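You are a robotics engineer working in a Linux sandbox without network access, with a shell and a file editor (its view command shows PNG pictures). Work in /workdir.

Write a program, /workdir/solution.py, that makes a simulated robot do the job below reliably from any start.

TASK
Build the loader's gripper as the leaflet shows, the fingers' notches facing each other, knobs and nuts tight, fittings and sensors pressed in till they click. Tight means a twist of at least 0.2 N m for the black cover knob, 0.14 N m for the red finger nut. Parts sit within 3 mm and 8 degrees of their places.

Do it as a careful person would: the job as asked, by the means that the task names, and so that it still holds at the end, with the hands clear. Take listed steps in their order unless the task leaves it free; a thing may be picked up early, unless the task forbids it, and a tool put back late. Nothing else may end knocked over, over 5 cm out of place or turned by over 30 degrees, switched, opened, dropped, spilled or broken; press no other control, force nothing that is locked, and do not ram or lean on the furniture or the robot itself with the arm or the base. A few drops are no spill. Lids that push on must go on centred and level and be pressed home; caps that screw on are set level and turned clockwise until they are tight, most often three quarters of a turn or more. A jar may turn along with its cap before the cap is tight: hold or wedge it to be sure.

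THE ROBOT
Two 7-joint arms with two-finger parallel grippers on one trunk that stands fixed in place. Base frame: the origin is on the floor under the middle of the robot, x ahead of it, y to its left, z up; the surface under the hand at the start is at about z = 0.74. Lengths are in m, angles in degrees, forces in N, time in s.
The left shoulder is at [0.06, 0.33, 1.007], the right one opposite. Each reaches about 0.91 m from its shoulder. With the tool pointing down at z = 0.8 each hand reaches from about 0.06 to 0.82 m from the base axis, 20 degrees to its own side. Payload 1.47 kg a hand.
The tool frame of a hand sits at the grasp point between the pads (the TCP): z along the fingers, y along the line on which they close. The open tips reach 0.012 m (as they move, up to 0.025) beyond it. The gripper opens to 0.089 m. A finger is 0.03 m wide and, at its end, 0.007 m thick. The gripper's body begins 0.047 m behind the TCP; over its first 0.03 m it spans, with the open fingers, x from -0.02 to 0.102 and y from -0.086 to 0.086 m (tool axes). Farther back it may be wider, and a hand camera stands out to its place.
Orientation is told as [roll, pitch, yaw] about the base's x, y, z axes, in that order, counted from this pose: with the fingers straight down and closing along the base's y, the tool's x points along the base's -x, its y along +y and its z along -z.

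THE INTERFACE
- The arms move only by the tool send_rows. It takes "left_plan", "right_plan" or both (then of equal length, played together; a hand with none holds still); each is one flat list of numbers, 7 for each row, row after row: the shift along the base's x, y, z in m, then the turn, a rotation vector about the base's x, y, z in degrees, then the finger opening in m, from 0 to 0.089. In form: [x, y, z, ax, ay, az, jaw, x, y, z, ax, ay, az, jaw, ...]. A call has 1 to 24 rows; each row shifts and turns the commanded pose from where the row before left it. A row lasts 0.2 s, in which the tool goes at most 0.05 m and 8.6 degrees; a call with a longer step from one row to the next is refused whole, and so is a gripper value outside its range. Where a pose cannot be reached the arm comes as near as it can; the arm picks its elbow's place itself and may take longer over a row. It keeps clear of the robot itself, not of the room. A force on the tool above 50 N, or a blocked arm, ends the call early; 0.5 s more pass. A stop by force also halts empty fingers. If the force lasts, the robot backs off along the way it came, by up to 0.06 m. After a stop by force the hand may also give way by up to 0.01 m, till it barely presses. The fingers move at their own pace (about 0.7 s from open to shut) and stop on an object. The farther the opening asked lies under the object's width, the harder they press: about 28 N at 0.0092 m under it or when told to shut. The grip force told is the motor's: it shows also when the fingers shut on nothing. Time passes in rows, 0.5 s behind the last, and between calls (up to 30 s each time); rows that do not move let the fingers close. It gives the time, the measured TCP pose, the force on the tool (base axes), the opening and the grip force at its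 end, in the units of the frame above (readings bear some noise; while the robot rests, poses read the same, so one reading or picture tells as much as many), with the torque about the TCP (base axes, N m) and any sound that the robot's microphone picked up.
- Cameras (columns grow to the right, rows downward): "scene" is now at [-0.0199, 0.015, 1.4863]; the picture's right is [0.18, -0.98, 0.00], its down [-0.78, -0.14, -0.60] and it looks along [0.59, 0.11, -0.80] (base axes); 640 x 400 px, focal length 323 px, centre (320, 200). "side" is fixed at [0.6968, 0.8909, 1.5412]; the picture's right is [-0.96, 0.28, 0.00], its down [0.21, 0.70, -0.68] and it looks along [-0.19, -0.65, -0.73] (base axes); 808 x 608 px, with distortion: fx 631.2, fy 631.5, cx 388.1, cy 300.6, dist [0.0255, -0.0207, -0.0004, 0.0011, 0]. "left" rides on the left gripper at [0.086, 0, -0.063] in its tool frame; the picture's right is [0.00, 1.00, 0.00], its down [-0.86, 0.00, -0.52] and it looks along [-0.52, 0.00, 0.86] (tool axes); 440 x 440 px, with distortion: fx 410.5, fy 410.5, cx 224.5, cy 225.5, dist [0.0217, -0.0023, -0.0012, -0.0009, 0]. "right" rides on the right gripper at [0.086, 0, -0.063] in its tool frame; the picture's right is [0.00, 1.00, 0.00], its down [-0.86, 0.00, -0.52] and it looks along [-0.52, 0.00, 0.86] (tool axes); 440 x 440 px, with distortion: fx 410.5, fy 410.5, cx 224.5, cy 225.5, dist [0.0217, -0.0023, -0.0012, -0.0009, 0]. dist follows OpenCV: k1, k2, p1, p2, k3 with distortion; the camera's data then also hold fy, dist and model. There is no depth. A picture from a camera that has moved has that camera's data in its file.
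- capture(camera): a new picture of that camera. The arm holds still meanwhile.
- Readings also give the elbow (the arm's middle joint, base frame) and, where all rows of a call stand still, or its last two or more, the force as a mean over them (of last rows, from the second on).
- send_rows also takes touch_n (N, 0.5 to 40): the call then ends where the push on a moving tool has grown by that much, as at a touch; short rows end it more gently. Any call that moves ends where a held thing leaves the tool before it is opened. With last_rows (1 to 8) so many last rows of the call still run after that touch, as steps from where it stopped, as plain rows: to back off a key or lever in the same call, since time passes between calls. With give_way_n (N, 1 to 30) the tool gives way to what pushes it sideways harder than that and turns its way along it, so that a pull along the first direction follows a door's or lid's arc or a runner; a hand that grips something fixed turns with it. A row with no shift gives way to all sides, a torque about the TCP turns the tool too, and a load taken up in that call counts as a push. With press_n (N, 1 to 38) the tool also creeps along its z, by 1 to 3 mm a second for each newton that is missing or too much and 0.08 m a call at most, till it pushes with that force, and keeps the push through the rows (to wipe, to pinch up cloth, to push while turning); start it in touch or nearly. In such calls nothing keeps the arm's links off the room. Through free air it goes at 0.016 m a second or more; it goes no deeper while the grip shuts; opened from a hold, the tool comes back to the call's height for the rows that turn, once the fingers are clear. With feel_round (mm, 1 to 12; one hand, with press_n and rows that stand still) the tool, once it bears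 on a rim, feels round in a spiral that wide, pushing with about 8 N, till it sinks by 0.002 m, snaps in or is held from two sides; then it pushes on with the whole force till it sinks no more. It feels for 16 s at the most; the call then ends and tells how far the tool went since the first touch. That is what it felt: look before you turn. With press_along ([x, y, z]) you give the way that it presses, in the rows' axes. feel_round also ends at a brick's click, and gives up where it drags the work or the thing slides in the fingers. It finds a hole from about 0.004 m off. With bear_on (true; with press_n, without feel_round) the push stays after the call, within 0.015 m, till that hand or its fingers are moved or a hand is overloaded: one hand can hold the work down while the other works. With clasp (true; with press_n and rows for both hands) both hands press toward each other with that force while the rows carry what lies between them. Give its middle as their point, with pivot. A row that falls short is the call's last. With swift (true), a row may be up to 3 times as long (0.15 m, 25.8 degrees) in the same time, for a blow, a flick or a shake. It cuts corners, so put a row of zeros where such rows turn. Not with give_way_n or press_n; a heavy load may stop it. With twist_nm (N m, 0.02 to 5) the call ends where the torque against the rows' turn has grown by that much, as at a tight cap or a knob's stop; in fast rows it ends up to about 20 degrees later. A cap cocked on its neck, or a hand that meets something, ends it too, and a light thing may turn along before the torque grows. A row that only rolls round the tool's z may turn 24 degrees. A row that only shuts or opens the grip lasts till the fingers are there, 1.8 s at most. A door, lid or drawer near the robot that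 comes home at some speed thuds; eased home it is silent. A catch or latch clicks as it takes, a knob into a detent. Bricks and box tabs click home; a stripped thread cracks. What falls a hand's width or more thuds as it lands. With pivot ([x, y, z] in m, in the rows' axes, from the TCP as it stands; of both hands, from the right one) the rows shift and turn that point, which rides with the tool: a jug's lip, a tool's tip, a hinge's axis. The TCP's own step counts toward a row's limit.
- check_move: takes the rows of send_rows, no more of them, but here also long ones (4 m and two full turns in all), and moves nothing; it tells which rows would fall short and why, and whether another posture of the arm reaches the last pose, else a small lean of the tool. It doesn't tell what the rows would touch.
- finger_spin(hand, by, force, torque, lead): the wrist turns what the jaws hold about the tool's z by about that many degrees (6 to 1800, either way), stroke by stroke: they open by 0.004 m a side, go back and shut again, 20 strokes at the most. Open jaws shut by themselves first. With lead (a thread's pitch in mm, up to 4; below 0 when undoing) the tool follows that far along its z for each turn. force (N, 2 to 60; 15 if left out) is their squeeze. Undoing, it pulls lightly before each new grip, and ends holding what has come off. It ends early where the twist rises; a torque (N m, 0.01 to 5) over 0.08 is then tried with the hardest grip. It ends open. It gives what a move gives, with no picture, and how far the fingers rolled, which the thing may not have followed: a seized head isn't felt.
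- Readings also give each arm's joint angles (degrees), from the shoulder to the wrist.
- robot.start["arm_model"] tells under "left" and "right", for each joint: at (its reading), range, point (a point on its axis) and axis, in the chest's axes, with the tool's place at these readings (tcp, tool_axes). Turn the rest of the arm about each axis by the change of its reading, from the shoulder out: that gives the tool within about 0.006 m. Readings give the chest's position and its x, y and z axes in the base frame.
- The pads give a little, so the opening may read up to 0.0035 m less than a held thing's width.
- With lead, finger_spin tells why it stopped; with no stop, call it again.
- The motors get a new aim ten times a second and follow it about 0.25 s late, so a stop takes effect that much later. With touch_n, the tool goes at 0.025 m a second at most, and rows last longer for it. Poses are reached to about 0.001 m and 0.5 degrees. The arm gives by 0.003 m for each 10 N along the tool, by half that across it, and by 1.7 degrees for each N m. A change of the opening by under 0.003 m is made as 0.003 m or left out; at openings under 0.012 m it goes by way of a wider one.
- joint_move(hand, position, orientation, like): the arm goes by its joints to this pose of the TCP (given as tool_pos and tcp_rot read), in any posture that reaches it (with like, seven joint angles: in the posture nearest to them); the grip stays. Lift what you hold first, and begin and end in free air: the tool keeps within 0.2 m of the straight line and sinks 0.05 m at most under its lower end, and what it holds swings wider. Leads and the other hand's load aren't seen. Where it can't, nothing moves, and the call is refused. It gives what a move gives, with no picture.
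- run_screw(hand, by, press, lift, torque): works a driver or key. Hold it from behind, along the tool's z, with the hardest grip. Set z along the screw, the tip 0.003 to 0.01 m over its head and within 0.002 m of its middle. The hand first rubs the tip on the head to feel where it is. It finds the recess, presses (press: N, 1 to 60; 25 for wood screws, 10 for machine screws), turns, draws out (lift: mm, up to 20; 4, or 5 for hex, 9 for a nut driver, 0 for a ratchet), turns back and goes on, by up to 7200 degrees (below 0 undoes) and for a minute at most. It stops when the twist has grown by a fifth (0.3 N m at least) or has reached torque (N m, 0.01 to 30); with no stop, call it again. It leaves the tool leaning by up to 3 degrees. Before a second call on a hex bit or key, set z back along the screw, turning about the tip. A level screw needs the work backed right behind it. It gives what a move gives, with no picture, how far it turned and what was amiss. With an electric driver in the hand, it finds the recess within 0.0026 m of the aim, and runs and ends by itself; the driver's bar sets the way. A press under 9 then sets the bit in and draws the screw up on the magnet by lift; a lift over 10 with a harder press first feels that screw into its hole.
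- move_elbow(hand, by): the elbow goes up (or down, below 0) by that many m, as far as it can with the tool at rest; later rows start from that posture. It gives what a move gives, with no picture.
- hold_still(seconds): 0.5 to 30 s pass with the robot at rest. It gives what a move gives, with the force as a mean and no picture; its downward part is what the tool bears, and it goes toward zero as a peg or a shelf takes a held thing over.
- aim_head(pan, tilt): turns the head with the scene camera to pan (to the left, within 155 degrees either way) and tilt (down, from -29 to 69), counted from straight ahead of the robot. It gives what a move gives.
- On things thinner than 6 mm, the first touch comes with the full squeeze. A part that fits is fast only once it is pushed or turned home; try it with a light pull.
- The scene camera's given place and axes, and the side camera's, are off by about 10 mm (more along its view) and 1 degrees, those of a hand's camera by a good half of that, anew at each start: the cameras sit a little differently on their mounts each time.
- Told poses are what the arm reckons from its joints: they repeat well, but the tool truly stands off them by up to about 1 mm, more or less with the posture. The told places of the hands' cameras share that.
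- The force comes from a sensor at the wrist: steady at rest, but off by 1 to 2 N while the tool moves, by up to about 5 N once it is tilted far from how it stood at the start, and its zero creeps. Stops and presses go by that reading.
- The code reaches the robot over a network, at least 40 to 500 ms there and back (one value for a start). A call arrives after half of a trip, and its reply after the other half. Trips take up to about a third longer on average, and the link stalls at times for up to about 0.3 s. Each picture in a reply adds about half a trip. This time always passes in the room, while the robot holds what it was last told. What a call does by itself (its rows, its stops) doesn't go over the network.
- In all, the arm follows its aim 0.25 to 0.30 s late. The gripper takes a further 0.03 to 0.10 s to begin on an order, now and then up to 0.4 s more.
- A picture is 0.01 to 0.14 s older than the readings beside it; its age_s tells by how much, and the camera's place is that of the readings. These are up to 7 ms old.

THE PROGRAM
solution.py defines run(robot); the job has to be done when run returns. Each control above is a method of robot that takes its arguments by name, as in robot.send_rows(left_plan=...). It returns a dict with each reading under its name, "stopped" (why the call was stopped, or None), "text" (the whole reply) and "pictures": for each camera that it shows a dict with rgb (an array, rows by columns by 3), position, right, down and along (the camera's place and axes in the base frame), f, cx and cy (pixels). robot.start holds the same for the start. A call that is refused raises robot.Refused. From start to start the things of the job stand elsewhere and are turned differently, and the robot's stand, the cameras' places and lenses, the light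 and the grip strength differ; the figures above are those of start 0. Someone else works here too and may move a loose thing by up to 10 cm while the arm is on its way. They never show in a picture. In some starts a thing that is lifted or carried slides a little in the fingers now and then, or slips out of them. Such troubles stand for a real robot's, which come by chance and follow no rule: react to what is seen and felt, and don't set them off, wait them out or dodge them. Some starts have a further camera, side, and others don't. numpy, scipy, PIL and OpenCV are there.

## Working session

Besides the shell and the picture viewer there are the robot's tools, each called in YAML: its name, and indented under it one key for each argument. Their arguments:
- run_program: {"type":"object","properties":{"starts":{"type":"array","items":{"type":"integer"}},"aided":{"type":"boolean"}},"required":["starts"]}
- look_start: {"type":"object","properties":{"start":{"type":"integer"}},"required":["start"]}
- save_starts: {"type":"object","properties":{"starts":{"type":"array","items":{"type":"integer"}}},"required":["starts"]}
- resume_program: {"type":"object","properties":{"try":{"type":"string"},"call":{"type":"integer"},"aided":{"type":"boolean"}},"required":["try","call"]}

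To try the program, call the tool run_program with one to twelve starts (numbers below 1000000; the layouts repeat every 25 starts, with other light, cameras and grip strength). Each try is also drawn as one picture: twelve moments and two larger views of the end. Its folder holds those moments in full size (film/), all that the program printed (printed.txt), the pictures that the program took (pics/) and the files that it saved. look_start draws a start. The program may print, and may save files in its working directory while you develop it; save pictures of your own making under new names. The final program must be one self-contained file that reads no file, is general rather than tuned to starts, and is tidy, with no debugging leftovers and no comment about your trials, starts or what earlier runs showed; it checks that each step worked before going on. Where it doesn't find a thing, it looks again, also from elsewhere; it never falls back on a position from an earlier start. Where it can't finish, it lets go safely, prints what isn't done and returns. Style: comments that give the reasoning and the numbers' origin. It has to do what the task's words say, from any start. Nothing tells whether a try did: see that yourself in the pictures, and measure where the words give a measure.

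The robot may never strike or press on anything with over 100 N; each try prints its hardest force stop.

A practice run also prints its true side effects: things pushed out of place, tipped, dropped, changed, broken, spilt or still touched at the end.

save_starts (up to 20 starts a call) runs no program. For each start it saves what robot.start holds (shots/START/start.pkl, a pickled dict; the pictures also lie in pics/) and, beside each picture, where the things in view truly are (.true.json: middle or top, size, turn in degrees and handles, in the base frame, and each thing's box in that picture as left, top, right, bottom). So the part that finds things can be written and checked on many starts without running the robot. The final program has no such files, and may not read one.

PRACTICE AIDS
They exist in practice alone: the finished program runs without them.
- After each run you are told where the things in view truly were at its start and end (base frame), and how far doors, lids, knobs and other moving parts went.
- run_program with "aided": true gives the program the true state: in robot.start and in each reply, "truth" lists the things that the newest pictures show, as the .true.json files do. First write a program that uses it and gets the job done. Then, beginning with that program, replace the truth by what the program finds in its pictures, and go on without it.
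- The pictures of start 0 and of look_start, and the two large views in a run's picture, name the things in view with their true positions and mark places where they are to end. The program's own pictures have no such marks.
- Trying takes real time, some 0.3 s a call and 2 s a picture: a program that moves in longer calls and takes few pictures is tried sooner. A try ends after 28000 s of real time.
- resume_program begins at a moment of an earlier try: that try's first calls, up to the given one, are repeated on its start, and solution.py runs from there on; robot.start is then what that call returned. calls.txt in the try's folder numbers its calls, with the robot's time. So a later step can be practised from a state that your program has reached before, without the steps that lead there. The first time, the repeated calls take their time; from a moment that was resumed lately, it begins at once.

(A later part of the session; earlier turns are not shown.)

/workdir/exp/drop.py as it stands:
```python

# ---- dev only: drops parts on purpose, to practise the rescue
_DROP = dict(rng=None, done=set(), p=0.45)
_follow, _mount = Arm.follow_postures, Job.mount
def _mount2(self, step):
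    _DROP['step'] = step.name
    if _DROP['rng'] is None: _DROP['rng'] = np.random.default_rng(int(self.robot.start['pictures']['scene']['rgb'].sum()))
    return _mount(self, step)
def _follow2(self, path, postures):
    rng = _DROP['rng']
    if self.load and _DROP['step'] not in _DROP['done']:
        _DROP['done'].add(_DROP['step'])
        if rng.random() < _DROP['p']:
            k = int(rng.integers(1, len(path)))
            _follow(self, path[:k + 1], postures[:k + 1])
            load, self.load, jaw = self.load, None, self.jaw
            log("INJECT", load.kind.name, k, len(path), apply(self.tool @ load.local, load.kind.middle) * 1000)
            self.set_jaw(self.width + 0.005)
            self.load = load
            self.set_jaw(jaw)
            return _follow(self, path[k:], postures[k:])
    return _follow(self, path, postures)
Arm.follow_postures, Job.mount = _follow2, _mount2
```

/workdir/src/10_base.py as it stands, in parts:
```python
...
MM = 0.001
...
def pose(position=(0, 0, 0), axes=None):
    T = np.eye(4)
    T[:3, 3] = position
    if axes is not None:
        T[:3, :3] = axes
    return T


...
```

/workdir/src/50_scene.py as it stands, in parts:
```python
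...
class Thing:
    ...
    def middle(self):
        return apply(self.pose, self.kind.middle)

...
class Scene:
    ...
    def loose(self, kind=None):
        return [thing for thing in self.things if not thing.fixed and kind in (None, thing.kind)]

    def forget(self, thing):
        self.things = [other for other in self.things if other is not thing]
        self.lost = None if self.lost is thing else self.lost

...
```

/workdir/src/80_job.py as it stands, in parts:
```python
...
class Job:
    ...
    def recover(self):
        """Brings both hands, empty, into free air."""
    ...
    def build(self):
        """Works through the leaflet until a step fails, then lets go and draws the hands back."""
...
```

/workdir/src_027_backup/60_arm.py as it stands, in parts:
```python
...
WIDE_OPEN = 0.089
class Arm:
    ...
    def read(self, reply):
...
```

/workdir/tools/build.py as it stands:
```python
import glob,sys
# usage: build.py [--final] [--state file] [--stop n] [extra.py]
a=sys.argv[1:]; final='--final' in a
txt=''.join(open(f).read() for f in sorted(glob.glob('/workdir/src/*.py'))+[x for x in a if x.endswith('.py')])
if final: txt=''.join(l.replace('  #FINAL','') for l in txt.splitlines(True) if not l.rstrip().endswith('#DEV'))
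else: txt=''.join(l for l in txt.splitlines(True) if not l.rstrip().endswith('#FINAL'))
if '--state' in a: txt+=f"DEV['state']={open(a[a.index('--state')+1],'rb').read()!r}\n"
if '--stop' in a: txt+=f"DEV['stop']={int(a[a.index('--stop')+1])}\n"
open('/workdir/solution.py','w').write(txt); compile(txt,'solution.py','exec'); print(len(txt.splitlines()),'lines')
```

```bash
cd /workdir && cat tools/resc.sh; ls exp; grep -n "INJECT" -A7 runs/027_start118/log.txt | tail -8 | cut -c1-120; grep -n "INJECT nut" -A7 runs/027_start119/log.txt | tail -8 | cut -c1-120; grep -n "INJECT nut 32" -A7 runs/027_start110/log.txt | tail -8 | cut -c1-120
```

```text
#!/bin/bash
# resc.sh rundir from-step to-step: the lines about rescues
awk -v a=$2 -v b=$3 '/^STEP/{on=($2>=a&&$2<=b)} on' $1/log.txt | grep -E '^(STEP|INJECT|TROUBLE|  HUNT|  relocate|  plan|    pregrasp|strays|Traceback|joint_move)' | sed -E 's/([0-9]\.[0-9]{2})[0-9]+/\1/g; s/ +/ /g; s/\[ /[/g; s/ \]/]/g; s/[0-9.]+e-0[0-9]/0/g' | cut -c1-${4:-170}
drop.py
offgrip.py
probe.py
294:INJECT rack 25 32 [567.9616 -18.0703 843.6462]
295-    #168 t=286.5 r 1  [580.9 -52.5 864.3] [0.2, 0.1, -160.3] e [ 0.5 -0.2  0.7] F [-0.1  0.1  0.2] Mz -0.01 w 0.0196
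296-    #169 t=287.5 r 1  [580.8 -52.6 864.1] [0.2, 0.1, -160.3] e [ 0.4 -0.3  0.5] F [-0.1  0.2  0.1] Mz -0.01 w 0.0011
297-TROUBLE the rack slipped out of the fingers 
298-    #170 t=289.1 l joints [-28. -44.  -8. 148.  15.  50. -42.] [ 379.8  499.6 1061.5] [0.2, 31.1, 180.0] e [0.1 0.1 
299-SLIP rack [ 0.5808 -0.0526  0.8641] [0.3319 0.0869 0.74  ]
300-    #171 t=290.3 r 3  [581.1 -52.6 904.3] [0.2, 0.1, -160.3] e [ 0.7 -0.3  0.7] F [0.  0.1 0.1] Mz -0.02 w 0.0011 [3
301-    #172 t=291.2 r joints [30. 26. -2. 93.  1. 61.  8.] [580.9 -52.7 904.9] [0.2, 0.1, -160.3] e [-0.2 -0.1  0.6] F 
1172:INJECT nut 18 34 [671.1847 -84.066  833.871 ]
1173-    #791 t=1296.3 r 1  [672.1 -83.8 855.2] [-0.2, 0.1, -178.0] e [ 0.1 -0.4 -0.3] F [0.9 1.3 0.1] Mz 0.03 w 0.0288 
1174-    #792 t=1297.5 r 1  [672.1 -83.8 855.2] [-0.2, 0.1, -178.0] e [ 0.1 -0.4 -0.3] F [0.9 1.1 0. ] Mz 0.03 w 0.0121 
1175-TROUBLE the nut slipped out of the fingers 
1176-    #793 t=1298.3 l joints [-28. -44.  -7. 148.  16.  50. -41.] [ 381.3  500.  1061.7] [0.3, 31.1, -179.7] e [ 0.8 
1177-SLIP nut [ 0.6721 -0.0838  0.8552] [ 0.7094 -0.1975  0.74  ]
1178-    #794 t=1299.6 r 3  [671.8 -83.1 894.9] [-0.2, 0.1, -178.0] e [-0.2  0.3 -0.6] F [ 1.1  1.1 -0.4] Mz 0.03 w 0.01
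1179-    #795 t=1300.5 r joints [23. 42. -1. 68.  1. 69. 19.] [671.9 -83.1 894.9] [-0.2, 0.1, -178.0] e [0.1 0.  0. ] F 
1705:INJECT nut 32 39 [ 639.1004 -159.2173  828.4921]
1706-    #1203 t=2108.1 r 1  [ 640.1 -158.5  851.5] [0.1, -0.1, -169.3] e [0.1 0.2 0.1] F [-0.7 -0.3  0.3] Mz -0.01 w 0.
1707-    #1204 t=2109.3 r 1  [ 640.2 -158.5  851.5] [0.1, -0.1, -169.3] e [0.2 0.2 0.1] F [-0.6 -0.2  0.3] Mz -0.01 w 0.
1708-TROUBLE the nut slipped out of the fingers 
1709-    #1205 t=2110.3 l joints [-28. -44.  -7. 148.  16.  51. -42.] [ 379.8  500.  1062.5] [-0.1, 30.8, 179.9] e [0.3 
1710-SLIP nut [ 0.6402 -0.1585  0.8515] [ 0.608 -0.521  0.74 ]
1711-    #1206 t=2111.6 r 3  [ 640.  -158.9  891.5] [0.1, 0.0, -169.3] e [-0.  -0.2  0.1] F [-0.6 -0.4  0. ] Mz 0 w 0.01
1712-    #1207 t=2112.6 r joints [15. 30.  2. 89. -1. 61.  6.] [ 640.1 -158.9  891.1] [0.1, -0.1, -169.3] e [ 0.1  0.  -
```

```bash
cd /workdir && cat > tools/lost.sh <<'E'
#!/bin/bash
# lost.sh rundir step KIND "x,y,z (mm, lost)" "x,y (refuge)" [stop]
cat > /tmp/lost.py <<F

_restore = dev_restore
def dev_restore(job):
    _restore(job)
    for a in job.arms: a.read(job.robot.start); a.aim = a.tool; a.jaw = min(a.width, WIDE_OPEN)
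    job.scene.forget(min(job.scene.loose($3), key=lambda t: np.linalg.norm(t.middle[:2] - ($5))))
    job.scene.lost = Thing($3, pose(np.array(($4)) * MM - $3.middle))
    job.recover()
    return True
F
python3 tools/build.py --state $1/state$2.z --stop ${6:-$(($2+1))} /tmp/lost.py
E
chmod +x tools/lost.sh; tools/lost.sh runs/027_start116 2 RACK 586,84,843 0.4365,0.1046
```

```text
2616 lines
```

resume_program:
  try: "027_start116"
  call: 110

```text
start 116: the program ran to its end; ended at 339 s after 98 calls; force stops 0; side effects: none; picture: runs/028_start116/film.png
truly, at the start (base frame, m): brass pinion middle [0.598, 0.355, 0.754], turned 135.0 degrees; slotted cover middle [0.692, 0.383, 0.757], turned -94.0 degrees; rack slide middle [0.465, 0.082, 0.767], turned 142.0 degrees; blue riser block middle [0.686, -0.401, 0.746], turned -41.0 degrees; notched finger middle [0.374, -0.232, 0.747], turned 40.0 degrees; rack slide middle [0.435, 0.474, 0.767], turned 114.0 degrees; blue riser block middle [0.456, -0.06, 0.746], turned -74.0 degrees; notched finger middle [0.448, -0.151, 0.747], turned 39.0 degrees; black cover knob middle [0.567, 0.452, 0.748], turned -33.0 degrees; red finger nut middle [0.591, -0.253, 0.748], turned -99.0 degrees; brass air fitting middle [0.69, -0.043, 0.748], turned -15.0 degrees; orange jaw sensor middle [0.602, -0.117, 0.748], turned -109.0 degrees; black cover knob middle [0.443, 0.204, 0.748], turned -92.0 degrees; red finger nut middle [0.79, -0.22, 0.748], turned -112.0 degrees; brass air fitting middle [0.625, -0.193, 0.748], turned 38.0 degrees; orange jaw sensor middle [0.539, -0.094, 0.748], turned -95.0 degrees
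truly, at the end (base frame, m): brass pinion middle [0.62, 0.1, 0.79], turned 120.0 degrees; slotted cover middle [0.692, 0.383, 0.757], turned -94.0 degrees; rack slide middle [0.62, 0.084, 0.803], turned -90.0 degrees; blue riser block middle [0.686, -0.401, 0.746], turned -41.0 degrees; notched finger middle [0.374, -0.232, 0.747], turned 40.0 degrees; rack slide middle [0.62, 0.117, 0.803], turned 90.0 degrees; blue riser block middle [0.456, -0.06, 0.746], turned -74.0 degrees; notched finger middle [0.448, -0.151, 0.747], turned 39.0 degrees; black cover knob middle [0.567, 0.452, 0.748], turned -33.0 degrees; red finger nut middle [0.591, -0.253, 0.748], turned -99.0 degrees; brass air fitting middle [0.69, -0.043, 0.748], turned -15.0 degrees; orange jaw sensor middle [0.602, -0.117, 0.748], turned -109.0 degrees; black cover knob middle [0.443, 0.204, 0.748], turned -92.0 degrees; red finger nut middle [0.79, -0.22, 0.748], turned -112.0 degrees; brass air fitting middle [0.625, -0.193, 0.748], turned 38.0 degrees; orange jaw sensor middle [0.539, -0.094, 0.748], turned -95.0 degrees
Not done: cover, left knob, right knob, left riser, right riser, left notched finger, right notched finger, left nut, right nut, left fitting, right fitting, left sensor, right sensor.
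```

```bash
cd /workdir && grep -E "STEP|HUNT|relocate|TROUBLE|SLIP|pregrasp|plan" runs/028_start116/log.txt | cut -c1-200; tools/lost.sh runs/027_start119 10 NUT 671,-84,833 0.7094,-0.1975
```

```text
STEP 2 right rack at #4 call 93 real 98
  HUNT rack 0.14 merit 0.6829 [487.5266 158.5897 741.7023] from [586.  84. 843.] tipped 118.2 [8, 12, 14] [0.4654 0.5119 0.5694]
  HUNT rack 0.025 merit 0.8622 [487.6213 158.6669 741.8939] from [487.5266 158.5897 741.7023] tipped 118.7 [25, 27, 29] [0.6895 0.6632 0.5707]
  relocate right  9.538 21.84 60 [0.4876 0.1587 0.7419] [0.43  0.07  0.773] 61.19
    pregrasp rack 0.6302 [1.0763 0.1425 0.    ] 0.1372
  HUNT rack 0.025 merit 1.403 [414.5582  39.5939 767.7689] from [430.3877  70.3087 772.7623] tipped 0.1849 [51, 53, 55] [0.8631 0.7886 0.8186]
  plan left 0.1751 0 [0.6206 0.0472 0.7762] 0.026
    pregrasp rack 0.7286 [ 0.04   -0.2154  0.    ] 0.1176
STEP 3 cover at #91 call 180 real 226
2616 lines
```

resume_program:
  try: "027_start119"
  call: 791

```text
start 119: the program ran to its end; ended at 1908 s after 339 calls; force stops 0; side effects: none; picture: runs/029_start119/film.png
truly, at the start (base frame, m): brass pinion middle [0.461, -0.01, 0.754], turned -130.0 degrees; slotted cover middle [0.7, 0.22, 0.757], turned -85.0 degrees; rack slide middle [0.512, 0.225, 0.767], turned -26.0 degrees; blue riser block middle [0.691, -0.512, 0.746], turned -156.0 degrees; notched finger middle [0.542, -0.482, 0.747], turned 7.0 degrees; rack slide middle [0.817, 0.282, 0.767], turned -141.0 degrees; blue riser block middle [0.51, -0.29, 0.746], turned 77.0 degrees; notched finger middle [0.488, -0.222, 0.747], turned -161.0 degrees; black cover knob middle [0.482, 0.146, 0.748], turned -112.0 degrees; red finger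 nut middle [0.528, -0.384, 0.748], turned 108.0 degrees; brass air fitting middle [0.602, -0.348, 0.748], turned -38.0 degrees; orange jaw sensor middle [0.718, -0.142, 0.748], turned 92.0 degrees; black cover knob middle [0.555, 0.127, 0.748], turned 94.0 degrees; red finger nut middle [0.71, -0.197, 0.748], turned -130.0 degrees; brass air fitting middle [0.401, -0.296, 0.748], turned -91.0 degrees; orange jaw sensor middle [0.606, -0.252, 0.748], turned 81.0 degrees
truly, at the end (base frame, m): brass pinion middle [0.62, -0.05, 0.79], turned -41.0 degrees; slotted cover middle [0.62, -0.049, 0.791], turned -90.0 degrees; rack slide middle [0.62, -0.066, 0.803], turned -90.0 degrees; blue riser block middle [0.62, -0.102, 0.801], turned -1.0 degrees; notched finger middle [0.62, -0.09, 0.814], turned -90.0 degrees; rack slide middle [0.62, -0.034, 0.803], turned 89.0 degrees; blue riser block middle [0.621, 0.003, 0.801], turned 180.0 degrees; notched finger middle [0.621, -0.009, 0.814], turned 90.0 degrees; black cover knob middle [0.62, 0.048, 0.802], turned -146.0 degrees; red finger nut middle [0.62, 0.003, 0.83], turned 71.0 degrees; brass air fitting middle [0.602, -0.348, 0.748], turned -38.0 degrees; orange jaw sensor middle [0.718, -0.142, 0.748], turned 92.0 degrees; black cover knob middle [0.62, -0.148, 0.802], turned 98.0 degrees; red finger nut middle [0.798, -0.028, 0.748], turned 62.0 degrees; brass air fitting middle [0.401, -0.296, 0.748], turned -91.0 degrees; orange jaw sensor middle [0.606, -0.252, 0.748], turned 81.0 degrees
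Trouble: the nut could not be laid the right way up
Not done: right nut, left fitting, right fitting, left sensor, right sensor.
```

```bash
cd /workdir && grep -E "STEP|HUNT|relocate|TROUBLE|SLIP|pregrasp|plan" runs/029_start119/log.txt | cut -c1-200
```

```text
STEP 10 left nut at #4 call 772 real 770
  HUNT nut 0.14 merit 1.13 [815.4595 -50.405  753.2199] from [671. -84. 833.] tipped 128.8 [14, 17, 19] [0.7129 0.683  0.6751]
  HUNT nut 0.025 merit 0.9398 [815.0316 -48.9315 752.5225] from [815.4595 -50.405  753.2199] tipped 126.8 [24, 28, 35] [0.7146 0.544  0.6701]
  relocate right shove 4.457 40 40 [ 0.815  -0.0489  0.7525] [0.7899 0.0479 0.7525] 126.8
  HUNT nut 0.025 merit 0.3973 [828.0135  42.7563 746.2475] from [789.6261  46.6862 752.5225] tipped 76.18 [57, 62, 69] [0.3778 0.2508 0.5468]
  HUNT nut 0.14 merit 0.9163 [809.0691 -23.99   749.8076] from [789.6261  46.6862 752.5225] tipped 57.74 [74, 77, 83] [0.6379 0.5779 0.6422]
  HUNT nut 0.025 merit 0.9554 [809.4532 -22.7422 748.7351] from [809.0691 -23.99   749.8076] tipped 57.21 [94, 98, 105] [0.6152 0.5384 0.6733]
  relocate left shove 4.382 40 40 [ 0.8095 -0.0227  0.7487] [ 0.7828 -0.1191  0.7487] 57.21
  HUNT nut 0.025 merit 0.4412 [ 832.8406 -143.9157  746.7444] from [ 783.566  -118.8462  748.7351] tipped 109.9 [130, 135, 142] [0.3428 0.5108 0.3964]
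  HUNT nut 0.14 merit 1.072 [807.0796 -36.8127 751.3479] from [ 783.566  -118.8462  748.7351] tipped 56.03 [148, 151, 155] [0.6989 0.7085 0.5557]
  HUNT nut 0.025 merit 1.055 [806.7732 -35.2981 749.3001] from [807.0796 -36.8127 751.3479] tipped 59.36 [166, 170, 178] [0.5944 0.6941 0.6491]
  relocate left shove 4.735 40 40 [ 0.8068 -0.0353  0.7493] [0.7366 0.036  0.7493] 59.36
TROUBLE the nut could not be laid the right way up 
  HUNT nut 0.025 merit -0.2628 [720.2744  41.9352 743.7031] from [736.7856  36.6628 749.3001] tipped 98.25 [206, 211, 217] [0.0562 0.0744 0.0456]
  HUNT nut 0.14 merit 1.398 [798.3182 -29.2099 747.5223] from [736.7856  36.6628 749.3001] tipped 2.892 [223, 226, 232] [0.7633 0.7285 0.7764]
  HUNT nut 0.025 merit 1.331 [798.3639 -27.931  747.1809] from [798.3182 -29.2099 747.5223] tipped 2.94 [243, 247, 254] [0.7803 0.7107 0.7323]
  plan right 0.1384 0 [0.621  0.002  0.8217] 0.036
    pregrasp nut 0.7042 [0.2022 0.1761 0.    ] 0
STEP 11 right nut at #333 call 1101 real 1255
```

```bash
cd /workdir && sed -i "s/if rng.random() < _DROP\['p'\]:/if rng.random() < (0.85 if self.load.kind is RACK else _DROP['p']):/; s/p=0.45/p=0.35/" exp/drop.py && python3 tools/build.py exp/drop.py
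```

```text
2628 lines
```

run_program:
  starts: [123,124,125,126,127,128,129,130,131,132]

```text
start 123: the program ran to its end; ended at 1742 s after 1035 calls; force stops 0; side effects: none; picture: runs/030_start123/film.png
truly, at the start (base frame, m): brass pinion middle [0.352, 0.16, 0.754], turned 65.0 degrees; slotted cover middle [0.669, 0.507, 0.757], turned -92.0 degrees; rack slide middle [0.456, 0.431, 0.767], turned -1.0 degrees; blue riser block middle [0.777, -0.269, 0.746], turned 110.0 degrees; notched finger middle [0.441, 0.114, 0.747], turned -49.0 degrees; rack slide middle [0.47, 0.532, 0.767], turned 173.0 degrees; blue riser block middle [0.635, -0.098, 0.746], turned -104.0 degrees; notched finger middle [0.45, -0.229, 0.747], turned 171.0 degrees; black cover knob middle [0.489, 0.307, 0.748], turned -115.0 degrees; red finger nut middle [0.449, 0.037, 0.748], turned 151.0 degrees; brass air fitting middle [0.507, 0.126, 0.748], turned 126.0 degrees; orange jaw sensor middle [0.582, -0.145, 0.748], turned -23.0 degrees; black cover knob middle [0.644, 0.333, 0.748], turned 3.0 degrees; red finger nut middle [0.295, -0.111, 0.748], turned 105.0 degrees; brass air fitting middle [0.588, -0.059, 0.748], turned -6.0 degrees; orange jaw sensor middle [0.86, -0.137, 0.748], turned 34.0 degrees
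truly, at the end (base frame, m): brass pinion middle [0.619, 0.15, 0.79], turned 81.0 degrees; slotted cover middle [0.62, 0.15, 0.791], turned 90.0 degrees; rack slide middle [0.62, 0.135, 0.803], turned -91.0 degrees; blue riser block middle [0.62, 0.099, 0.801], turned 180.0 degrees; notched finger middle [0.621, 0.191, 0.814], turned 90.0 degrees; rack slide middle [0.62, 0.165, 0.803], turned 89.0 degrees; blue riser block middle [0.62, 0.203, 0.801], turned 179.0 degrees; notched finger middle [0.62, 0.111, 0.814], turned -90.0 degrees; black cover knob middle [0.62, 0.052, 0.802], turned -7.0 degrees; red finger nut middle [0.62, 0.202, 0.83], turned 165.0 degrees; brass air fitting middle [0.57, 0.124, 0.774], turned 89.0 degrees; orange jaw sensor middle [0.57, 0.07, 0.78], turned -169.0 degrees; black cover knob middle [0.62, 0.248, 0.802], turned -145.0 degrees; red finger nut middle [0.62, 0.098, 0.83], turned 155.0 degrees; brass air fitting middle [0.57, 0.176, 0.774], turned 90.0 degrees; orange jaw sensor middle [0.57, 0.23, 0.78], turned -171.0 degrees
Trouble: the knob slipped out of the fingers
Trouble: the knob slipped out of the fingers
Trouble: the notched finger slipped out of the fingers
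Trouble: the nut slipped out of the fingers
The gripper is built.

start 124: the program ran to its end; ended at 2121 s after 1154 calls; force stops 0; side effects: none; picture: runs/030_start124/film.png
truly, at the start (base frame, m): brass pinion middle [0.463, 0.125, 0.754], turned -27.0 degrees; slotted cover middle [0.69, 0.373, 0.757], turned -74.0 degrees; rack slide middle [0.661, 0.17, 0.767], turned -41.0 degrees; blue riser block middle [0.893, -0.332, 0.746], turned -138.0 degrees; notched finger middle [0.567, -0.231, 0.747], turned -160.0 degrees; rack slide middle [0.436, 0.224, 0.767], turned 135.0 degrees; blue riser block middle [0.789, -0.323, 0.746], turned -9.0 degrees; notched finger middle [0.426, 0.018, 0.747], turned 24.0 degrees; black cover knob middle [0.557, 0.32, 0.748], turned -71.0 degrees; red finger nut middle [0.428, -0.048, 0.748], turned 161.0 degrees; brass air fitting middle [0.616, -0.364, 0.748], turned 62.0 degrees; orange jaw sensor middle [0.492, -0.134, 0.748], turned 121.0 degrees; black cover knob middle [0.378, 0.335, 0.748], turned 154.0 degrees; red finger nut middle [0.701, -0.422, 0.748], turned 112.0 degrees; brass air fitting middle [0.527, -0.024, 0.748], turned -44.0 degrees; orange jaw sensor middle [0.564, -0.097, 0.751], turned -66.0 degrees
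truly, at the end (base frame, m): brass pinion middle [0.62, 0.05, 0.79], turned -32.0 degrees; slotted cover middle [0.62, 0.05, 0.791], turned -90.0 degrees; rack slide middle [0.62, 0.035, 0.803], turned -91.0 degrees; blue riser block middle [0.62, -0.002, 0.801], turned 180.0 degrees; notched finger middle [0.62, 0.01, 0.814], turned -90.0 degrees; rack slide middle [0.62, 0.067, 0.803], turned 89.0 degrees; blue riser block middle [0.62, 0.104, 0.801], turned 89.0 degrees; notched finger middle [0.62, 0.092, 0.814], turned 90.0 degrees; black cover knob middle [0.62, 0.148, 0.802], turned -142.0 degrees; red finger nut middle [0.62, 0.104, 0.83], turned -174.0 degrees; brass air fitting middle [0.57, 0.024, 0.774], turned 91.0 degrees; orange jaw sensor middle [0.57, 0.13, 0.78], turned 171.0 degrees; black cover knob middle [0.62, -0.048, 0.802], turned 40.0 degrees; red finger nut middle [0.62, -0.002, 0.83], turned 151.0 degrees; brass air fitting middle [0.57, 0.076, 0.774], turned 91.0 degrees; orange jaw sensor middle [0.57, -0.03, 0.78], turned 171.0 degrees
Trouble: the rack slipped out of the fingers
Trouble: the rack slipped out of the fingers
Trouble: the knob slipped out of the fingers
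Trouble: the nut slipped out of the fingers
Trouble: the sensor slipped out of the fingers
The gripper is built.

start 125: the program ran to its end; ended at 1992 s after 1312 calls; force stops 0; side effects: none; picture: runs/030_start125/film.png
truly, at the start (base frame, m): brass pinion middle [0.397, 0.164, 0.754], turned -151.0 degrees; slotted cover middle [0.666, 0.477, 0.757], turned -81.0 degrees; rack slide middle [0.421, 0.56, 0.767], turned 14.0 degrees; blue riser block middle [0.708, 0.131, 0.746], turned 164.0 degrees; notched finger middle [0.432, 0.309, 0.747], turned 8.0 degrees; rack slide middle [0.553, 0.594, 0.767], turned -180.0 degrees; blue riser block middle [0.842, -0.211, 0.746], turned -115.0 degrees; notched finger middle [0.551, -0.307, 0.747], turned -112.0 degrees; black cover knob middle [0.413, 0.458, 0.748], turned -86.0 degrees; red finger nut middle [0.365, -0.057, 0.748], turned 44.0 degrees; brass air fitting middle [0.695, 0.313, 0.748], turned 27.0 degrees; orange jaw sensor middle [0.467, 0.174, 0.748], turned 57.0 degrees; black cover knob middle [0.383, 0.226, 0.748], turned -36.0 degrees; red finger nut middle [0.547, -0.16, 0.748], turned 23.0 degrees; brass air fitting middle [0.757, 0.083, 0.748], turned -164.0 degrees; orange jaw sensor middle [0.592, -0.047, 0.748], turned -92.0 degrees
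truly, at the end (base frame, m): brass pinion middle [0.619, 0.15, 0.79], turned -146.0 degrees; slotted cover middle [0.62, 0.15, 0.791], turned 90.0 degrees; rack slide middle [0.62, 0.134, 0.803], turned -91.0 degrees; blue riser block middle [0.62, 0.204, 0.801], turned 90.0 degrees; notched finger middle [0.62, 0.192, 0.814], turned 90.0 degrees; rack slide middle [0.62, 0.167, 0.803], turned 89.0 degrees; blue riser block middle [0.62, 0.097, 0.801], turned 179.0 degrees; notched finger middle [0.62, 0.109, 0.814], turned -89.0 degrees; black cover knob middle [0.62, 0.248, 0.802], turned 172.0 degrees; red finger nut middle [0.62, 0.204, 0.83], turned 73.0 degrees; brass air fitting middle [0.57, 0.124, 0.774], turned -150.0 degrees; orange jaw sensor middle [0.57, 0.23, 0.78], turned -132.0 degrees; black cover knob middle [0.62, 0.052, 0.802], turned -99.0 degrees; red finger nut middle [0.62, 0.097, 0.83], turned 58.0 degrees; brass air fitting middle [0.57, 0.176, 0.774], turned 119.0 degrees; orange jaw sensor middle [0.57, 0.07, 0.78], turned -158.0 degrees
Trouble: the rack slipped out of the fingers
Trouble: the riser slipped out of the fingers
Trouble: the notched finger slipped out of the fingers
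Trouble: the fitting slipped out of the fingers
Trouble: the fitting slipped out of the fingers
Trouble: the sensor slipped out of the fingers
The gripper is built.

start 126: the program ran to its end; ended at 2038 s after 1326 calls; force stops 0; side effects: none; picture: runs/030_start126/film.png
truly, at the start (base frame, m): brass pinion middle [0.691, -0.054, 0.754], turned 49.0 degrees; slotted cover middle [0.705, 0.227, 0.757], turned -81.0 degrees; rack slide middle [0.435, 0.022, 0.767], turned 13.0 degrees; blue riser block middle [0.776, -0.085, 0.746], turned 70.0 degrees; notched finger middle [0.767, -0.144, 0.747], turned 21.0 degrees; rack slide middle [0.532, 0.254, 0.767], turned -54.0 degrees; blue riser block middle [0.498, -0.064, 0.746], turned 48.0 degrees; notched finger middle [0.564, -0.327, 0.747], turned -159.0 degrees; black cover knob middle [0.391, 0.14, 0.748], turned -133.0 degrees; red finger nut middle [0.442, -0.119, 0.748], turned 84.0 degrees; brass air fitting middle [0.541, -0.244, 0.748], turned -142.0 degrees; orange jaw sensor middle [0.447, -0.292, 0.748], turned 55.0 degrees; black cover knob middle [0.692, 0.07, 0.748], turned 96.0 degrees; red finger nut middle [0.699, -0.118, 0.748], turned 154.0 degrees; brass air fitting middle [0.638, -0.306, 0.748], turned 31.0 degrees; orange jaw sensor middle [0.494, -0.12, 0.748], turned 162.0 degrees
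truly, at the end (base frame, m): brass pinion middle [0.62, -0.05, 0.79], turned 54.0 degrees; slotted cover middle [0.62, -0.05, 0.791], turned -90.0 degrees; rack slide middle [0.62, -0.065, 0.803], turned -91.0 degrees; blue riser block middle [0.62, -0.102, 0.801], turned 0.0 degrees; notched finger middle [0.621, -0.009, 0.814], turned 91.0 degrees; rack slide middle [0.62, -0.034, 0.803], turned 89.0 degrees; blue riser block middle [0.62, 0.003, 0.801], turned 90.0 degrees; notched finger middle [0.62, -0.09, 0.814], turned -90.0 degrees; black cover knob middle [0.62, 0.048, 0.802], turned -176.0 degrees; red finger nut middle [0.62, -0.102, 0.83], turned 69.0 degrees; brass air fitting middle [0.57, -0.076, 0.774], turned -29.0 degrees; orange jaw sensor middle [0.447, -0.292, 0.748], turned 55.0 degrees; black cover knob middle [0.62, -0.148, 0.802], turned 51.0 degrees; red finger nut middle [0.62, 0.003, 0.83], turned 173.0 degrees; brass air fitting middle [0.57, -0.024, 0.774], turned 79.0 degrees; orange jaw sensor middle [0.428, -0.135, 0.749], turned -172.0 degrees
Trouble: the rack slipped out of the fingers
Trouble: the fingers missed the rack
Trouble: the fingers missed the rack
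Trouble: it does not show how the rack lies in the fingers
Trouble: the rack slipped out of the fingers
Trouble: the left arm was stopped: stopped (right hand): the held thing left the tool; the commanded pose is now the measured one
Trouble: the riser slipped out of the fingers
Trouble: the nut slipped out of the fingers
Trouble: the fitting slipped out of the fingers
Trouble: the sensor slipped out of the fingers
Trouble: there is no clear way
Trouble: there is no clear way
Trouble: there is no clear way
Trouble: there is no clear way
Trouble: there is no clear way
Trouble: there is no clear way
Trouble: there is no clear way
Trouble: there is no clear way
Trouble: there is no clear way
Trouble: there is no clear way
Trouble: there is no clear way
Trouble: there is no clear way
Trouble: there is no clear way
Trouble: there is no clear way
Trouble: there is no clear way
Not done: left sensor, right sensor.

start 127: the program ran to its end; ended at 2509 s after 1362 calls; force stops 0; side effects: none; picture: runs/030_start127/film.png
truly, at the start (base frame, m): brass pinion middle [0.744, -0.091, 0.754], turned -17.0 degrees; slotted cover middle [0.681, 0.398, 0.757], turned -95.0 degrees; rack slide middle [0.556, 0.344, 0.767], turned -32.0 degrees; blue riser block middle [0.492, 0.019, 0.746], turned -76.0 degrees; notched finger middle [0.596, -0.309, 0.747], turned -138.0 degrees; rack slide middle [0.731, 0.146, 0.767], turned -85.0 degrees; blue riser block middle [0.448, -0.158, 0.746], turned 146.0 degrees; notched finger middle [0.4, 0.052, 0.747], turned -116.0 degrees; black cover knob middle [0.454, 0.432, 0.748], turned 1.0 degrees; red finger nut middle [0.765, -0.148, 0.748], turned -65.0 degrees; brass air fitting middle [0.4,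 -0.263, 0.748], turned -71.0 degrees; orange jaw sensor middle [0.513, -0.158, 0.748], turned -171.0 degrees; black cover knob middle [0.462, 0.486, 0.748], turned -122.0 degrees; red finger nut middle [0.685, -0.041, 0.748], turned 180.0 degrees; brass air fitting middle [0.829, -0.364, 0.748], turned -2.0 degrees; orange jaw sensor middle [0.503, -0.276, 0.748], turned 112.0 degrees
truly, at the end (base frame, m): brass pinion middle [0.62, 0.05, 0.79], turned -4.0 degrees; slotted cover middle [0.62, 0.05, 0.791], turned 90.0 degrees; rack slide middle [0.62, 0.066, 0.803], turned 90.0 degrees; blue riser block middle [0.62, 0.103, 0.801], turned -180.0 degrees; notched finger middle [0.619, 0.009, 0.814], turned -90.0 degrees; rack slide middle [0.62, 0.034, 0.803], turned -91.0 degrees; blue riser block middle [0.62, -0.003, 0.801], turned 89.0 degrees; notched finger middle [0.62, 0.092, 0.814], turned 90.0 degrees; black cover knob middle [0.62, 0.148, 0.802], turned -97.0 degrees; red finger nut middle [0.62, -0.003, 0.83], turned -75.0 degrees; brass air fitting middle [0.57, 0.076, 0.774], turned 89.0 degrees; orange jaw sensor middle [0.57, 0.13, 0.78], turned 170.0 degrees; black cover knob middle [0.62, -0.048, 0.802], turned 82.0 degrees; red finger nut middle [0.62, 0.103, 0.83], turned -117.0 degrees; brass air fitting middle [0.57, 0.024, 0.774], turned -151.0 degrees; orange jaw sensor middle [0.57, -0.03, 0.78], turned -143.0 degrees
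Trouble: the rack slipped out of the fingers
Trouble: the rack slipped out of the fingers
Trouble: the knob slipped out of the fingers
Trouble: the knob slipped out of the fingers
Trouble: the riser slipped out of the fingers
Trouble: the nut slipped out of the fingers
Trouble: the left arm fell short
Trouble: the fitting slipped out of the fingers
Trouble: the sensor slipped out of the fingers
The gripper is built.

start 128: the program ran to its end; ended at 2198 s after 1350 calls; force stops 0; side effects: none; picture: runs/030_start128/film.png
truly, at the start (base frame, m): brass pinion middle [0.492, -0.02, 0.754], turned 11.0 degrees; slotted cover middle [0.74, 0.264, 0.757], turned -94.0 degrees; rack slide middle [0.401, -0.031, 0.767], turned -10.0 degrees; blue riser block middle [0.757, 0.029, 0.746], turned -42.0 degrees; notched finger middle [0.528, -0.458, 0.747], turned 134.0 degrees; rack slide middle [0.457, 0.239, 0.767], turned -6.0 degrees; blue riser block middle [0.413, -0.2, 0.746], turned 6.0 degrees; notched finger middle [0.622, -0.44, 0.747], turned 143.0 degrees; black cover knob middle [0.834, 0.248, 0.748], turned -24.0 degrees; red finger nut middle [0.414, -0.328, 0.748], turned -130.0 degrees; brass air fitting middle [0.906, -0.322, 0.748], turned -132.0 degrees; orange jaw sensor middle [0.868, -0.437, 0.748], turned 12.0 degrees; black cover knob middle [0.544, 0.17, 0.748], turned 17.0 degrees; red finger nut middle [0.424, -0.135, 0.748], turned 16.0 degrees; brass air fitting middle [0.664, -0.248, 0.748], turned -125.0 degrees; orange jaw sensor middle [0.572, -0.309, 0.748], turned -95.0 degrees
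truly, at the end (base frame, m): brass pinion middle [0.67, -0.05, 0.79], turned -32.0 degrees; slotted cover middle [0.67, -0.05, 0.791], turned -90.0 degrees; rack slide middle [0.67, -0.065, 0.803], turned -91.0 degrees; blue riser block middle [0.671, 0.003, 0.801], turned -90.0 degrees; notched finger middle [0.67, -0.09, 0.814], turned -90.0 degrees; rack slide middle [0.67, -0.034, 0.803], turned 90.0 degrees; blue riser block middle [0.67, -0.102, 0.801], turned 90.0 degrees; notched finger middle [0.671, -0.009, 0.814], turned 90.0 degrees; black cover knob middle [0.67, -0.148, 0.802], turned -85.0 degrees; red finger nut middle [0.67, -0.102, 0.83], turned -82.0 degrees; brass air fitting middle [0.62, -0.076, 0.774], turned 83.0 degrees; orange jaw sensor middle [0.62, 0.03, 0.78], turned 170.0 degrees; black cover knob middle [0.67, 0.048, 0.802], turned -56.0 degrees; red finger nut middle [0.67, 0.003, 0.83], turned 72.0 degrees; brass air fitting middle [0.62, -0.024, 0.774], turned 91.0 degrees; orange jaw sensor middle [0.62, -0.13, 0.78], turned -176.0 degrees
Trouble: the pinion slipped out of the fingers
Trouble: the rack slipped out of the fingers
Trouble: the rack is no longer where it was seen
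Trouble: the rack slipped out of the fingers
Trouble: the knob slipped out of the fingers
Trouble: the knob slipped out of the fingers
Trouble: the notched finger slipped out of the fingers
Trouble: the sensor slipped out of the fingers
Trouble: the sensor slipped out of the fingers
The gripper is built.

start 129: the program ran to its end; ended at 2069 s after 1272 calls; force stops 0; side effects: none; picture: runs/030_start129/film.png
truly, at the start (base frame, m): brass pinion middle [0.828, -0.074, 0.754], turned 10.0 degrees; slotted cover middle [0.769, 0.291, 0.757], turned -70.0 degrees; rack slide middle [0.475, 0.125, 0.767], turned -4.0 degrees; blue riser block middle [0.695, -0.374, 0.746], turned -53.0 degrees; notched finger middle [0.582, 0.182, 0.747], turned -19.0 degrees; rack slide middle [0.626, 0.336, 0.767], turned -31.0 degrees; blue riser block middle [0.61, -0.338, 0.746], turned 23.0 degrees; notched finger middle [0.501, -0.005, 0.747], turned -25.0 degrees; black cover knob middle [0.459, 0.214, 0.748], turned -54.0 degrees; red finger nut middle [0.627, -0.257, 0.748], turned 91.0 degrees; brass air fitting middle [0.85, -0.288, 0.748], turned -56.0 degrees; orange jaw sensor middle [0.902, -0.367, 0.748], turned 47.0 degrees; black cover knob middle [0.539, 0.306, 0.748], turned -81.0 degrees; red finger nut middle [0.826, -0.457, 0.748], turned 77.0 degrees; brass air fitting middle [0.608, -0.192, 0.748], turned 117.0 degrees; orange jaw sensor middle [0.691, -0.17, 0.748], turned -146.0 degrees
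truly, at the end (base frame, m): brass pinion middle [0.67, 0.0, 0.79], turned 21.0 degrees; slotted cover middle [0.669, 0.001, 0.791], turned -90.0 degrees; rack slide middle [0.67, -0.015, 0.803], turned -91.0 degrees; blue riser block middle [0.67, -0.051, 0.801], turned -1.0 degrees; notched finger middle [0.67, 0.042, 0.814], turned 89.0 degrees; rack slide middle [0.67, 0.016, 0.803], turned 90.0 degrees; blue riser block middle [0.67, 0.053, 0.801], turned 92.0 degrees; notched finger middle [0.67, -0.04, 0.814], turned -90.0 degrees; black cover knob middle [0.67, -0.098, 0.802], turned -80.0 degrees; red finger nut middle [0.67, 0.053, 0.83], turned -17.0 degrees; brass air fitting middle [0.62, -0.026, 0.774], turned -29.0 degrees; orange jaw sensor middle [0.62, -0.08, 0.78], turned -170.0 degrees; black cover knob middle [0.67, 0.098, 0.802], turned -144.0 degrees; red finger nut middle [0.67, -0.052, 0.83], turned 102.0 degrees; brass air fitting middle [0.62, 0.026, 0.774], turned 90.0 degrees; orange jaw sensor middle [0.62, 0.08, 0.78], turned 22.0 degrees
Trouble: the pinion slipped out of the fingers
Trouble: the rack slipped out of the fingers
Trouble: the rack slipped out of the fingers
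Trouble: the nut slipped out of the fingers
Trouble: the fitting slipped out of the fingers
Trouble: the fingers missed the sensor
Trouble: the sensor slipped out of the fingers
The gripper is built.

start 130: the program ran to its end; ended at 2241 s after 1376 calls; force stops 0; side effects: none; picture: runs/030_start130/film.png
truly, at the start (base frame, m): brass pinion middle [0.517, -0.069, 0.754], turned -94.0 degrees; slotted cover middle [0.717, 0.233, 0.757], turned -88.0 degrees; rack slide middle [0.391, -0.025, 0.767], turned 19.0 degrees; blue riser block middle [0.49, -0.115, 0.746], turned 122.0 degrees; notched finger middle [0.411, -0.146, 0.747], turned -65.0 degrees; rack slide middle [0.847, 0.218, 0.767], turned -95.0 degrees; blue riser block middle [0.624, -0.239, 0.746], turned -88.0 degrees; notched finger middle [0.429, -0.253, 0.747], turned 119.0 degrees; black cover knob middle [0.62, 0.31, 0.748], turned 129.0 degrees; red finger nut middle [0.71, -0.154, 0.748], turned -58.0 degrees; brass air fitting middle [0.41, -0.418, 0.748], turned -80.0 degrees; orange jaw sensor middle [0.733, -0.459, 0.748], turned -27.0 degrees; black cover knob middle [0.73, 0.043, 0.748], turned -11.0 degrees; red finger nut middle [0.492, -0.235, 0.748], turned 49.0 degrees; brass air fitting middle [0.741, -0.025, 0.748], turned -66.0 degrees; orange jaw sensor middle [0.583, -0.322, 0.748], turned 28.0 degrees
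truly, at the end (base frame, m): brass pinion middle [0.62, -0.05, 0.79], turned 82.0 degrees; slotted cover middle [0.62, -0.05, 0.791], turned -90.0 degrees; rack slide middle [0.62, -0.033, 0.803], turned 90.0 degrees; blue riser block middle [0.62, 0.004, 0.801], turned 179.0 degrees; notched finger middle [0.62, -0.008, 0.814], turned 89.0 degrees; rack slide middle [0.62, -0.065, 0.803], turned -91.0 degrees; blue riser block middle [0.62, -0.102, 0.801], turned 89.0 degrees; notched finger middle [0.62, -0.09, 0.814], turned -91.0 degrees; black cover knob middle [0.62, 0.048, 0.802], turned 84.0 degrees; red finger nut middle [0.62, 0.004, 0.83], turned 165.0 degrees; brass air fitting middle [0.57, -0.024, 0.774], turned 30.0 degrees; orange jaw sensor middle [0.57, -0.13, 0.78], turned 169.0 degrees; black cover knob middle [0.62, -0.148, 0.802], turned 98.0 degrees; red finger nut middle [0.62, -0.102, 0.83], turned 55.0 degrees; brass air fitting middle [0.57, -0.076, 0.774], turned -91.0 degrees; orange jaw sensor middle [0.57, 0.03, 0.78], turned 178.0 degrees
Trouble: the pinion slipped out of the fingers
Trouble: the rack slipped out of the fingers
Trouble: the rack slipped out of the fingers
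Trouble: the rack is no longer where it was seen
Trouble: the knob slipped out of the fingers
Trouble: the riser slipped out of the fingers
Trouble: the riser slipped out of the fingers
Trouble: the notched finger slipped out of the fingers
Trouble: the fitting slipped out of the fingers
Trouble: the fitting slipped out of the fingers
The gripper is built.

start 131: the program ran to its end; ended at 2220 s after 1366 calls; force stops 0; side effects: none; picture: runs/030_start131/film.png
truly, at the start (base frame, m): brass pinion middle [0.735, 0.012, 0.754], turned -10.0 degrees; slotted cover middle [0.712, 0.391, 0.757], turned -95.0 degrees; rack slide middle [0.449, 0.171, 0.767], turned 12.0 degrees; blue riser block middle [0.714, 0.155, 0.746], turned -70.0 degrees; notched finger middle [0.555, -0.166, 0.747], turned 154.0 degrees; rack slide middle [0.542, 0.347, 0.767], turned -84.0 degrees; blue riser block middle [0.615, -0.293, 0.746], turned -73.0 degrees; notched finger middle [0.723, -0.378, 0.747], turned -125.0 degrees; black cover knob middle [0.491, 0.505, 0.748], turned 136.0 degrees; red finger nut middle [0.541, -0.262, 0.748], turned 60.0 degrees; brass air fitting middle [0.827, -0.111, 0.748], turned -145.0 degrees; orange jaw sensor middle [0.502, 0.014, 0.748], turned -162.0 degrees; black cover knob middle [0.434, 0.357, 0.748], turned 117.0 degrees; red finger nut middle [0.42, -0.026, 0.748], turned 128.0 degrees; brass air fitting middle [0.398, -0.31, 0.748], turned 6.0 degrees; orange jaw sensor middle [0.562, -0.322, 0.748], turned -82.0 degrees
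truly, at the end (base frame, m): brass pinion middle [0.62, 0.05, 0.79], turned -10.0 degrees; slotted cover middle [0.621, 0.05, 0.791], turned 90.0 degrees; rack slide middle [0.62, 0.066, 0.803], turned 90.0 degrees; blue riser block middle [0.62, 0.103, 0.801], turned 179.0 degrees; notched finger middle [0.62, 0.091, 0.814], turned 90.0 degrees; rack slide middle [0.62, 0.034, 0.803], turned -90.0 degrees; blue riser block middle [0.62, -0.003, 0.801], turned 0.0 degrees; notched finger middle [0.62, 0.009, 0.814], turned -90.0 degrees; black cover knob middle [0.62, 0.148, 0.802], turned 48.0 degrees; red finger nut middle [0.62, -0.003, 0.83], turned 111.0 degrees; brass air fitting middle [0.57, 0.024, 0.774], turned -29.0 degrees; orange jaw sensor middle [0.57, -0.03, 0.78], turned 119.0 degrees; black cover knob middle [0.62, -0.048, 0.802], turned 37.0 degrees; red finger nut middle [0.62, 0.103, 0.83], turned 161.0 degrees; brass air fitting middle [0.57, 0.076, 0.774], turned 90.0 degrees; orange jaw sensor middle [0.57, 0.13, 0.78], turned 156.0 degrees
Trouble: the pinion slipped out of the fingers
Trouble: it does not show how the rack lies in the fingers
Trouble: the rack slipped out of the fingers
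Trouble: the rack slipped out of the fingers
Trouble: the knob slipped out of the fingers
Trouble: the riser slipped out of the fingers
Trouble: the riser slipped out of the fingers
Trouble: the fitting slipped out of the fingers
Trouble: the sensor slipped out of the fingers
The gripper is built.

start 132: the program ran to its end; ended at 3249 s after 1681 calls; force stops 0; side effects: none; picture: runs/030_start132/film.png
truly, at the start (base frame, m): brass pinion middle [0.562, 0.212, 0.754], turned -166.0 degrees; slotted cover middle [0.705, 0.248, 0.757], turned -106.0 degrees; rack slide middle [0.725, 0.067, 0.767], turned -161.0 degrees; blue riser block middle [0.796, -0.325, 0.746], turned -149.0 degrees; notched finger middle [0.49, -0.027, 0.747], turned -134.0 degrees; rack slide middle [0.477, 0.184, 0.767], turned 71.0 degrees; blue riser block middle [0.475, -0.493, 0.746], turned -174.0 degrees; notched finger middle [0.548, -0.306, 0.747], turned -5.0 degrees; black cover knob middle [0.589, 0.355, 0.748], turned -19.0 degrees; red finger nut middle [0.756, -0.128, 0.748], turned 78.0 degrees; brass air fitting middle [0.622, -0.26, 0.748], turned 155.0 degrees; orange jaw sensor middle [0.718, -0.037, 0.748], turned -155.0 degrees; black cover knob middle [0.409, 0.286, 0.748], turned 92.0 degrees; red finger nut middle [0.72, -0.19, 0.748], turned -170.0 degrees; brass air fitting middle [0.478, -0.092, 0.748], turned 21.0 degrees; orange jaw sensor middle [0.37, -0.256, 0.748], turned 144.0 degrees
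truly, at the end (base frame, m): brass pinion middle [0.62, -0.05, 0.79], turned -167.0 degrees; slotted cover middle [0.62, -0.051, 0.791], turned 90.0 degrees; rack slide middle [0.62, -0.034, 0.803], turned 89.0 degrees; blue riser block middle [0.62, 0.002, 0.801], turned 90.0 degrees; notched finger middle [0.62, -0.091, 0.814], turned -90.0 degrees; rack slide middle [0.62, -0.065, 0.803], turned -91.0 degrees; blue riser block middle [0.619, -0.103, 0.801], turned -90.0 degrees; notched finger middle [0.62, -0.009, 0.814], turned 90.0 degrees; black cover knob middle [0.62, 0.048, 0.802], turned -105.0 degrees; red finger nut middle [0.62, -0.102, 0.83], turned 95.0 degrees; brass air fitting middle [0.57, -0.076, 0.774], turned 30.0 degrees; orange jaw sensor middle [0.57, -0.13, 0.78], turned -22.0 degrees; black cover knob middle [0.62, -0.148, 0.802], turned 51.0 degrees; red finger nut middle [0.62, 0.003, 0.83], turned -153.0 degrees; brass air fitting middle [0.57, -0.024, 0.774], turned -150.0 degrees; orange jaw sensor middle [0.57, 0.03, 0.781], turned 170.0 degrees
Trouble: the pinion slipped out of the fingers
Trouble: the rack slipped out of the fingers
Trouble: the rack slipped out of the fingers
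Trouble: the cover slipped out of the fingers
Trouble: the knob slipped out of the fingers
Trouble: the riser slipped out of the fingers
Trouble: the nut slipped out of the fingers
Trouble: the fitting slipped out of the fingers
Trouble: the fitting slipped out of the fingers
Trouble: the fitting slipped out of the fingers
Trouble: the sensor slipped out of the fingers
The gripper is built.
```

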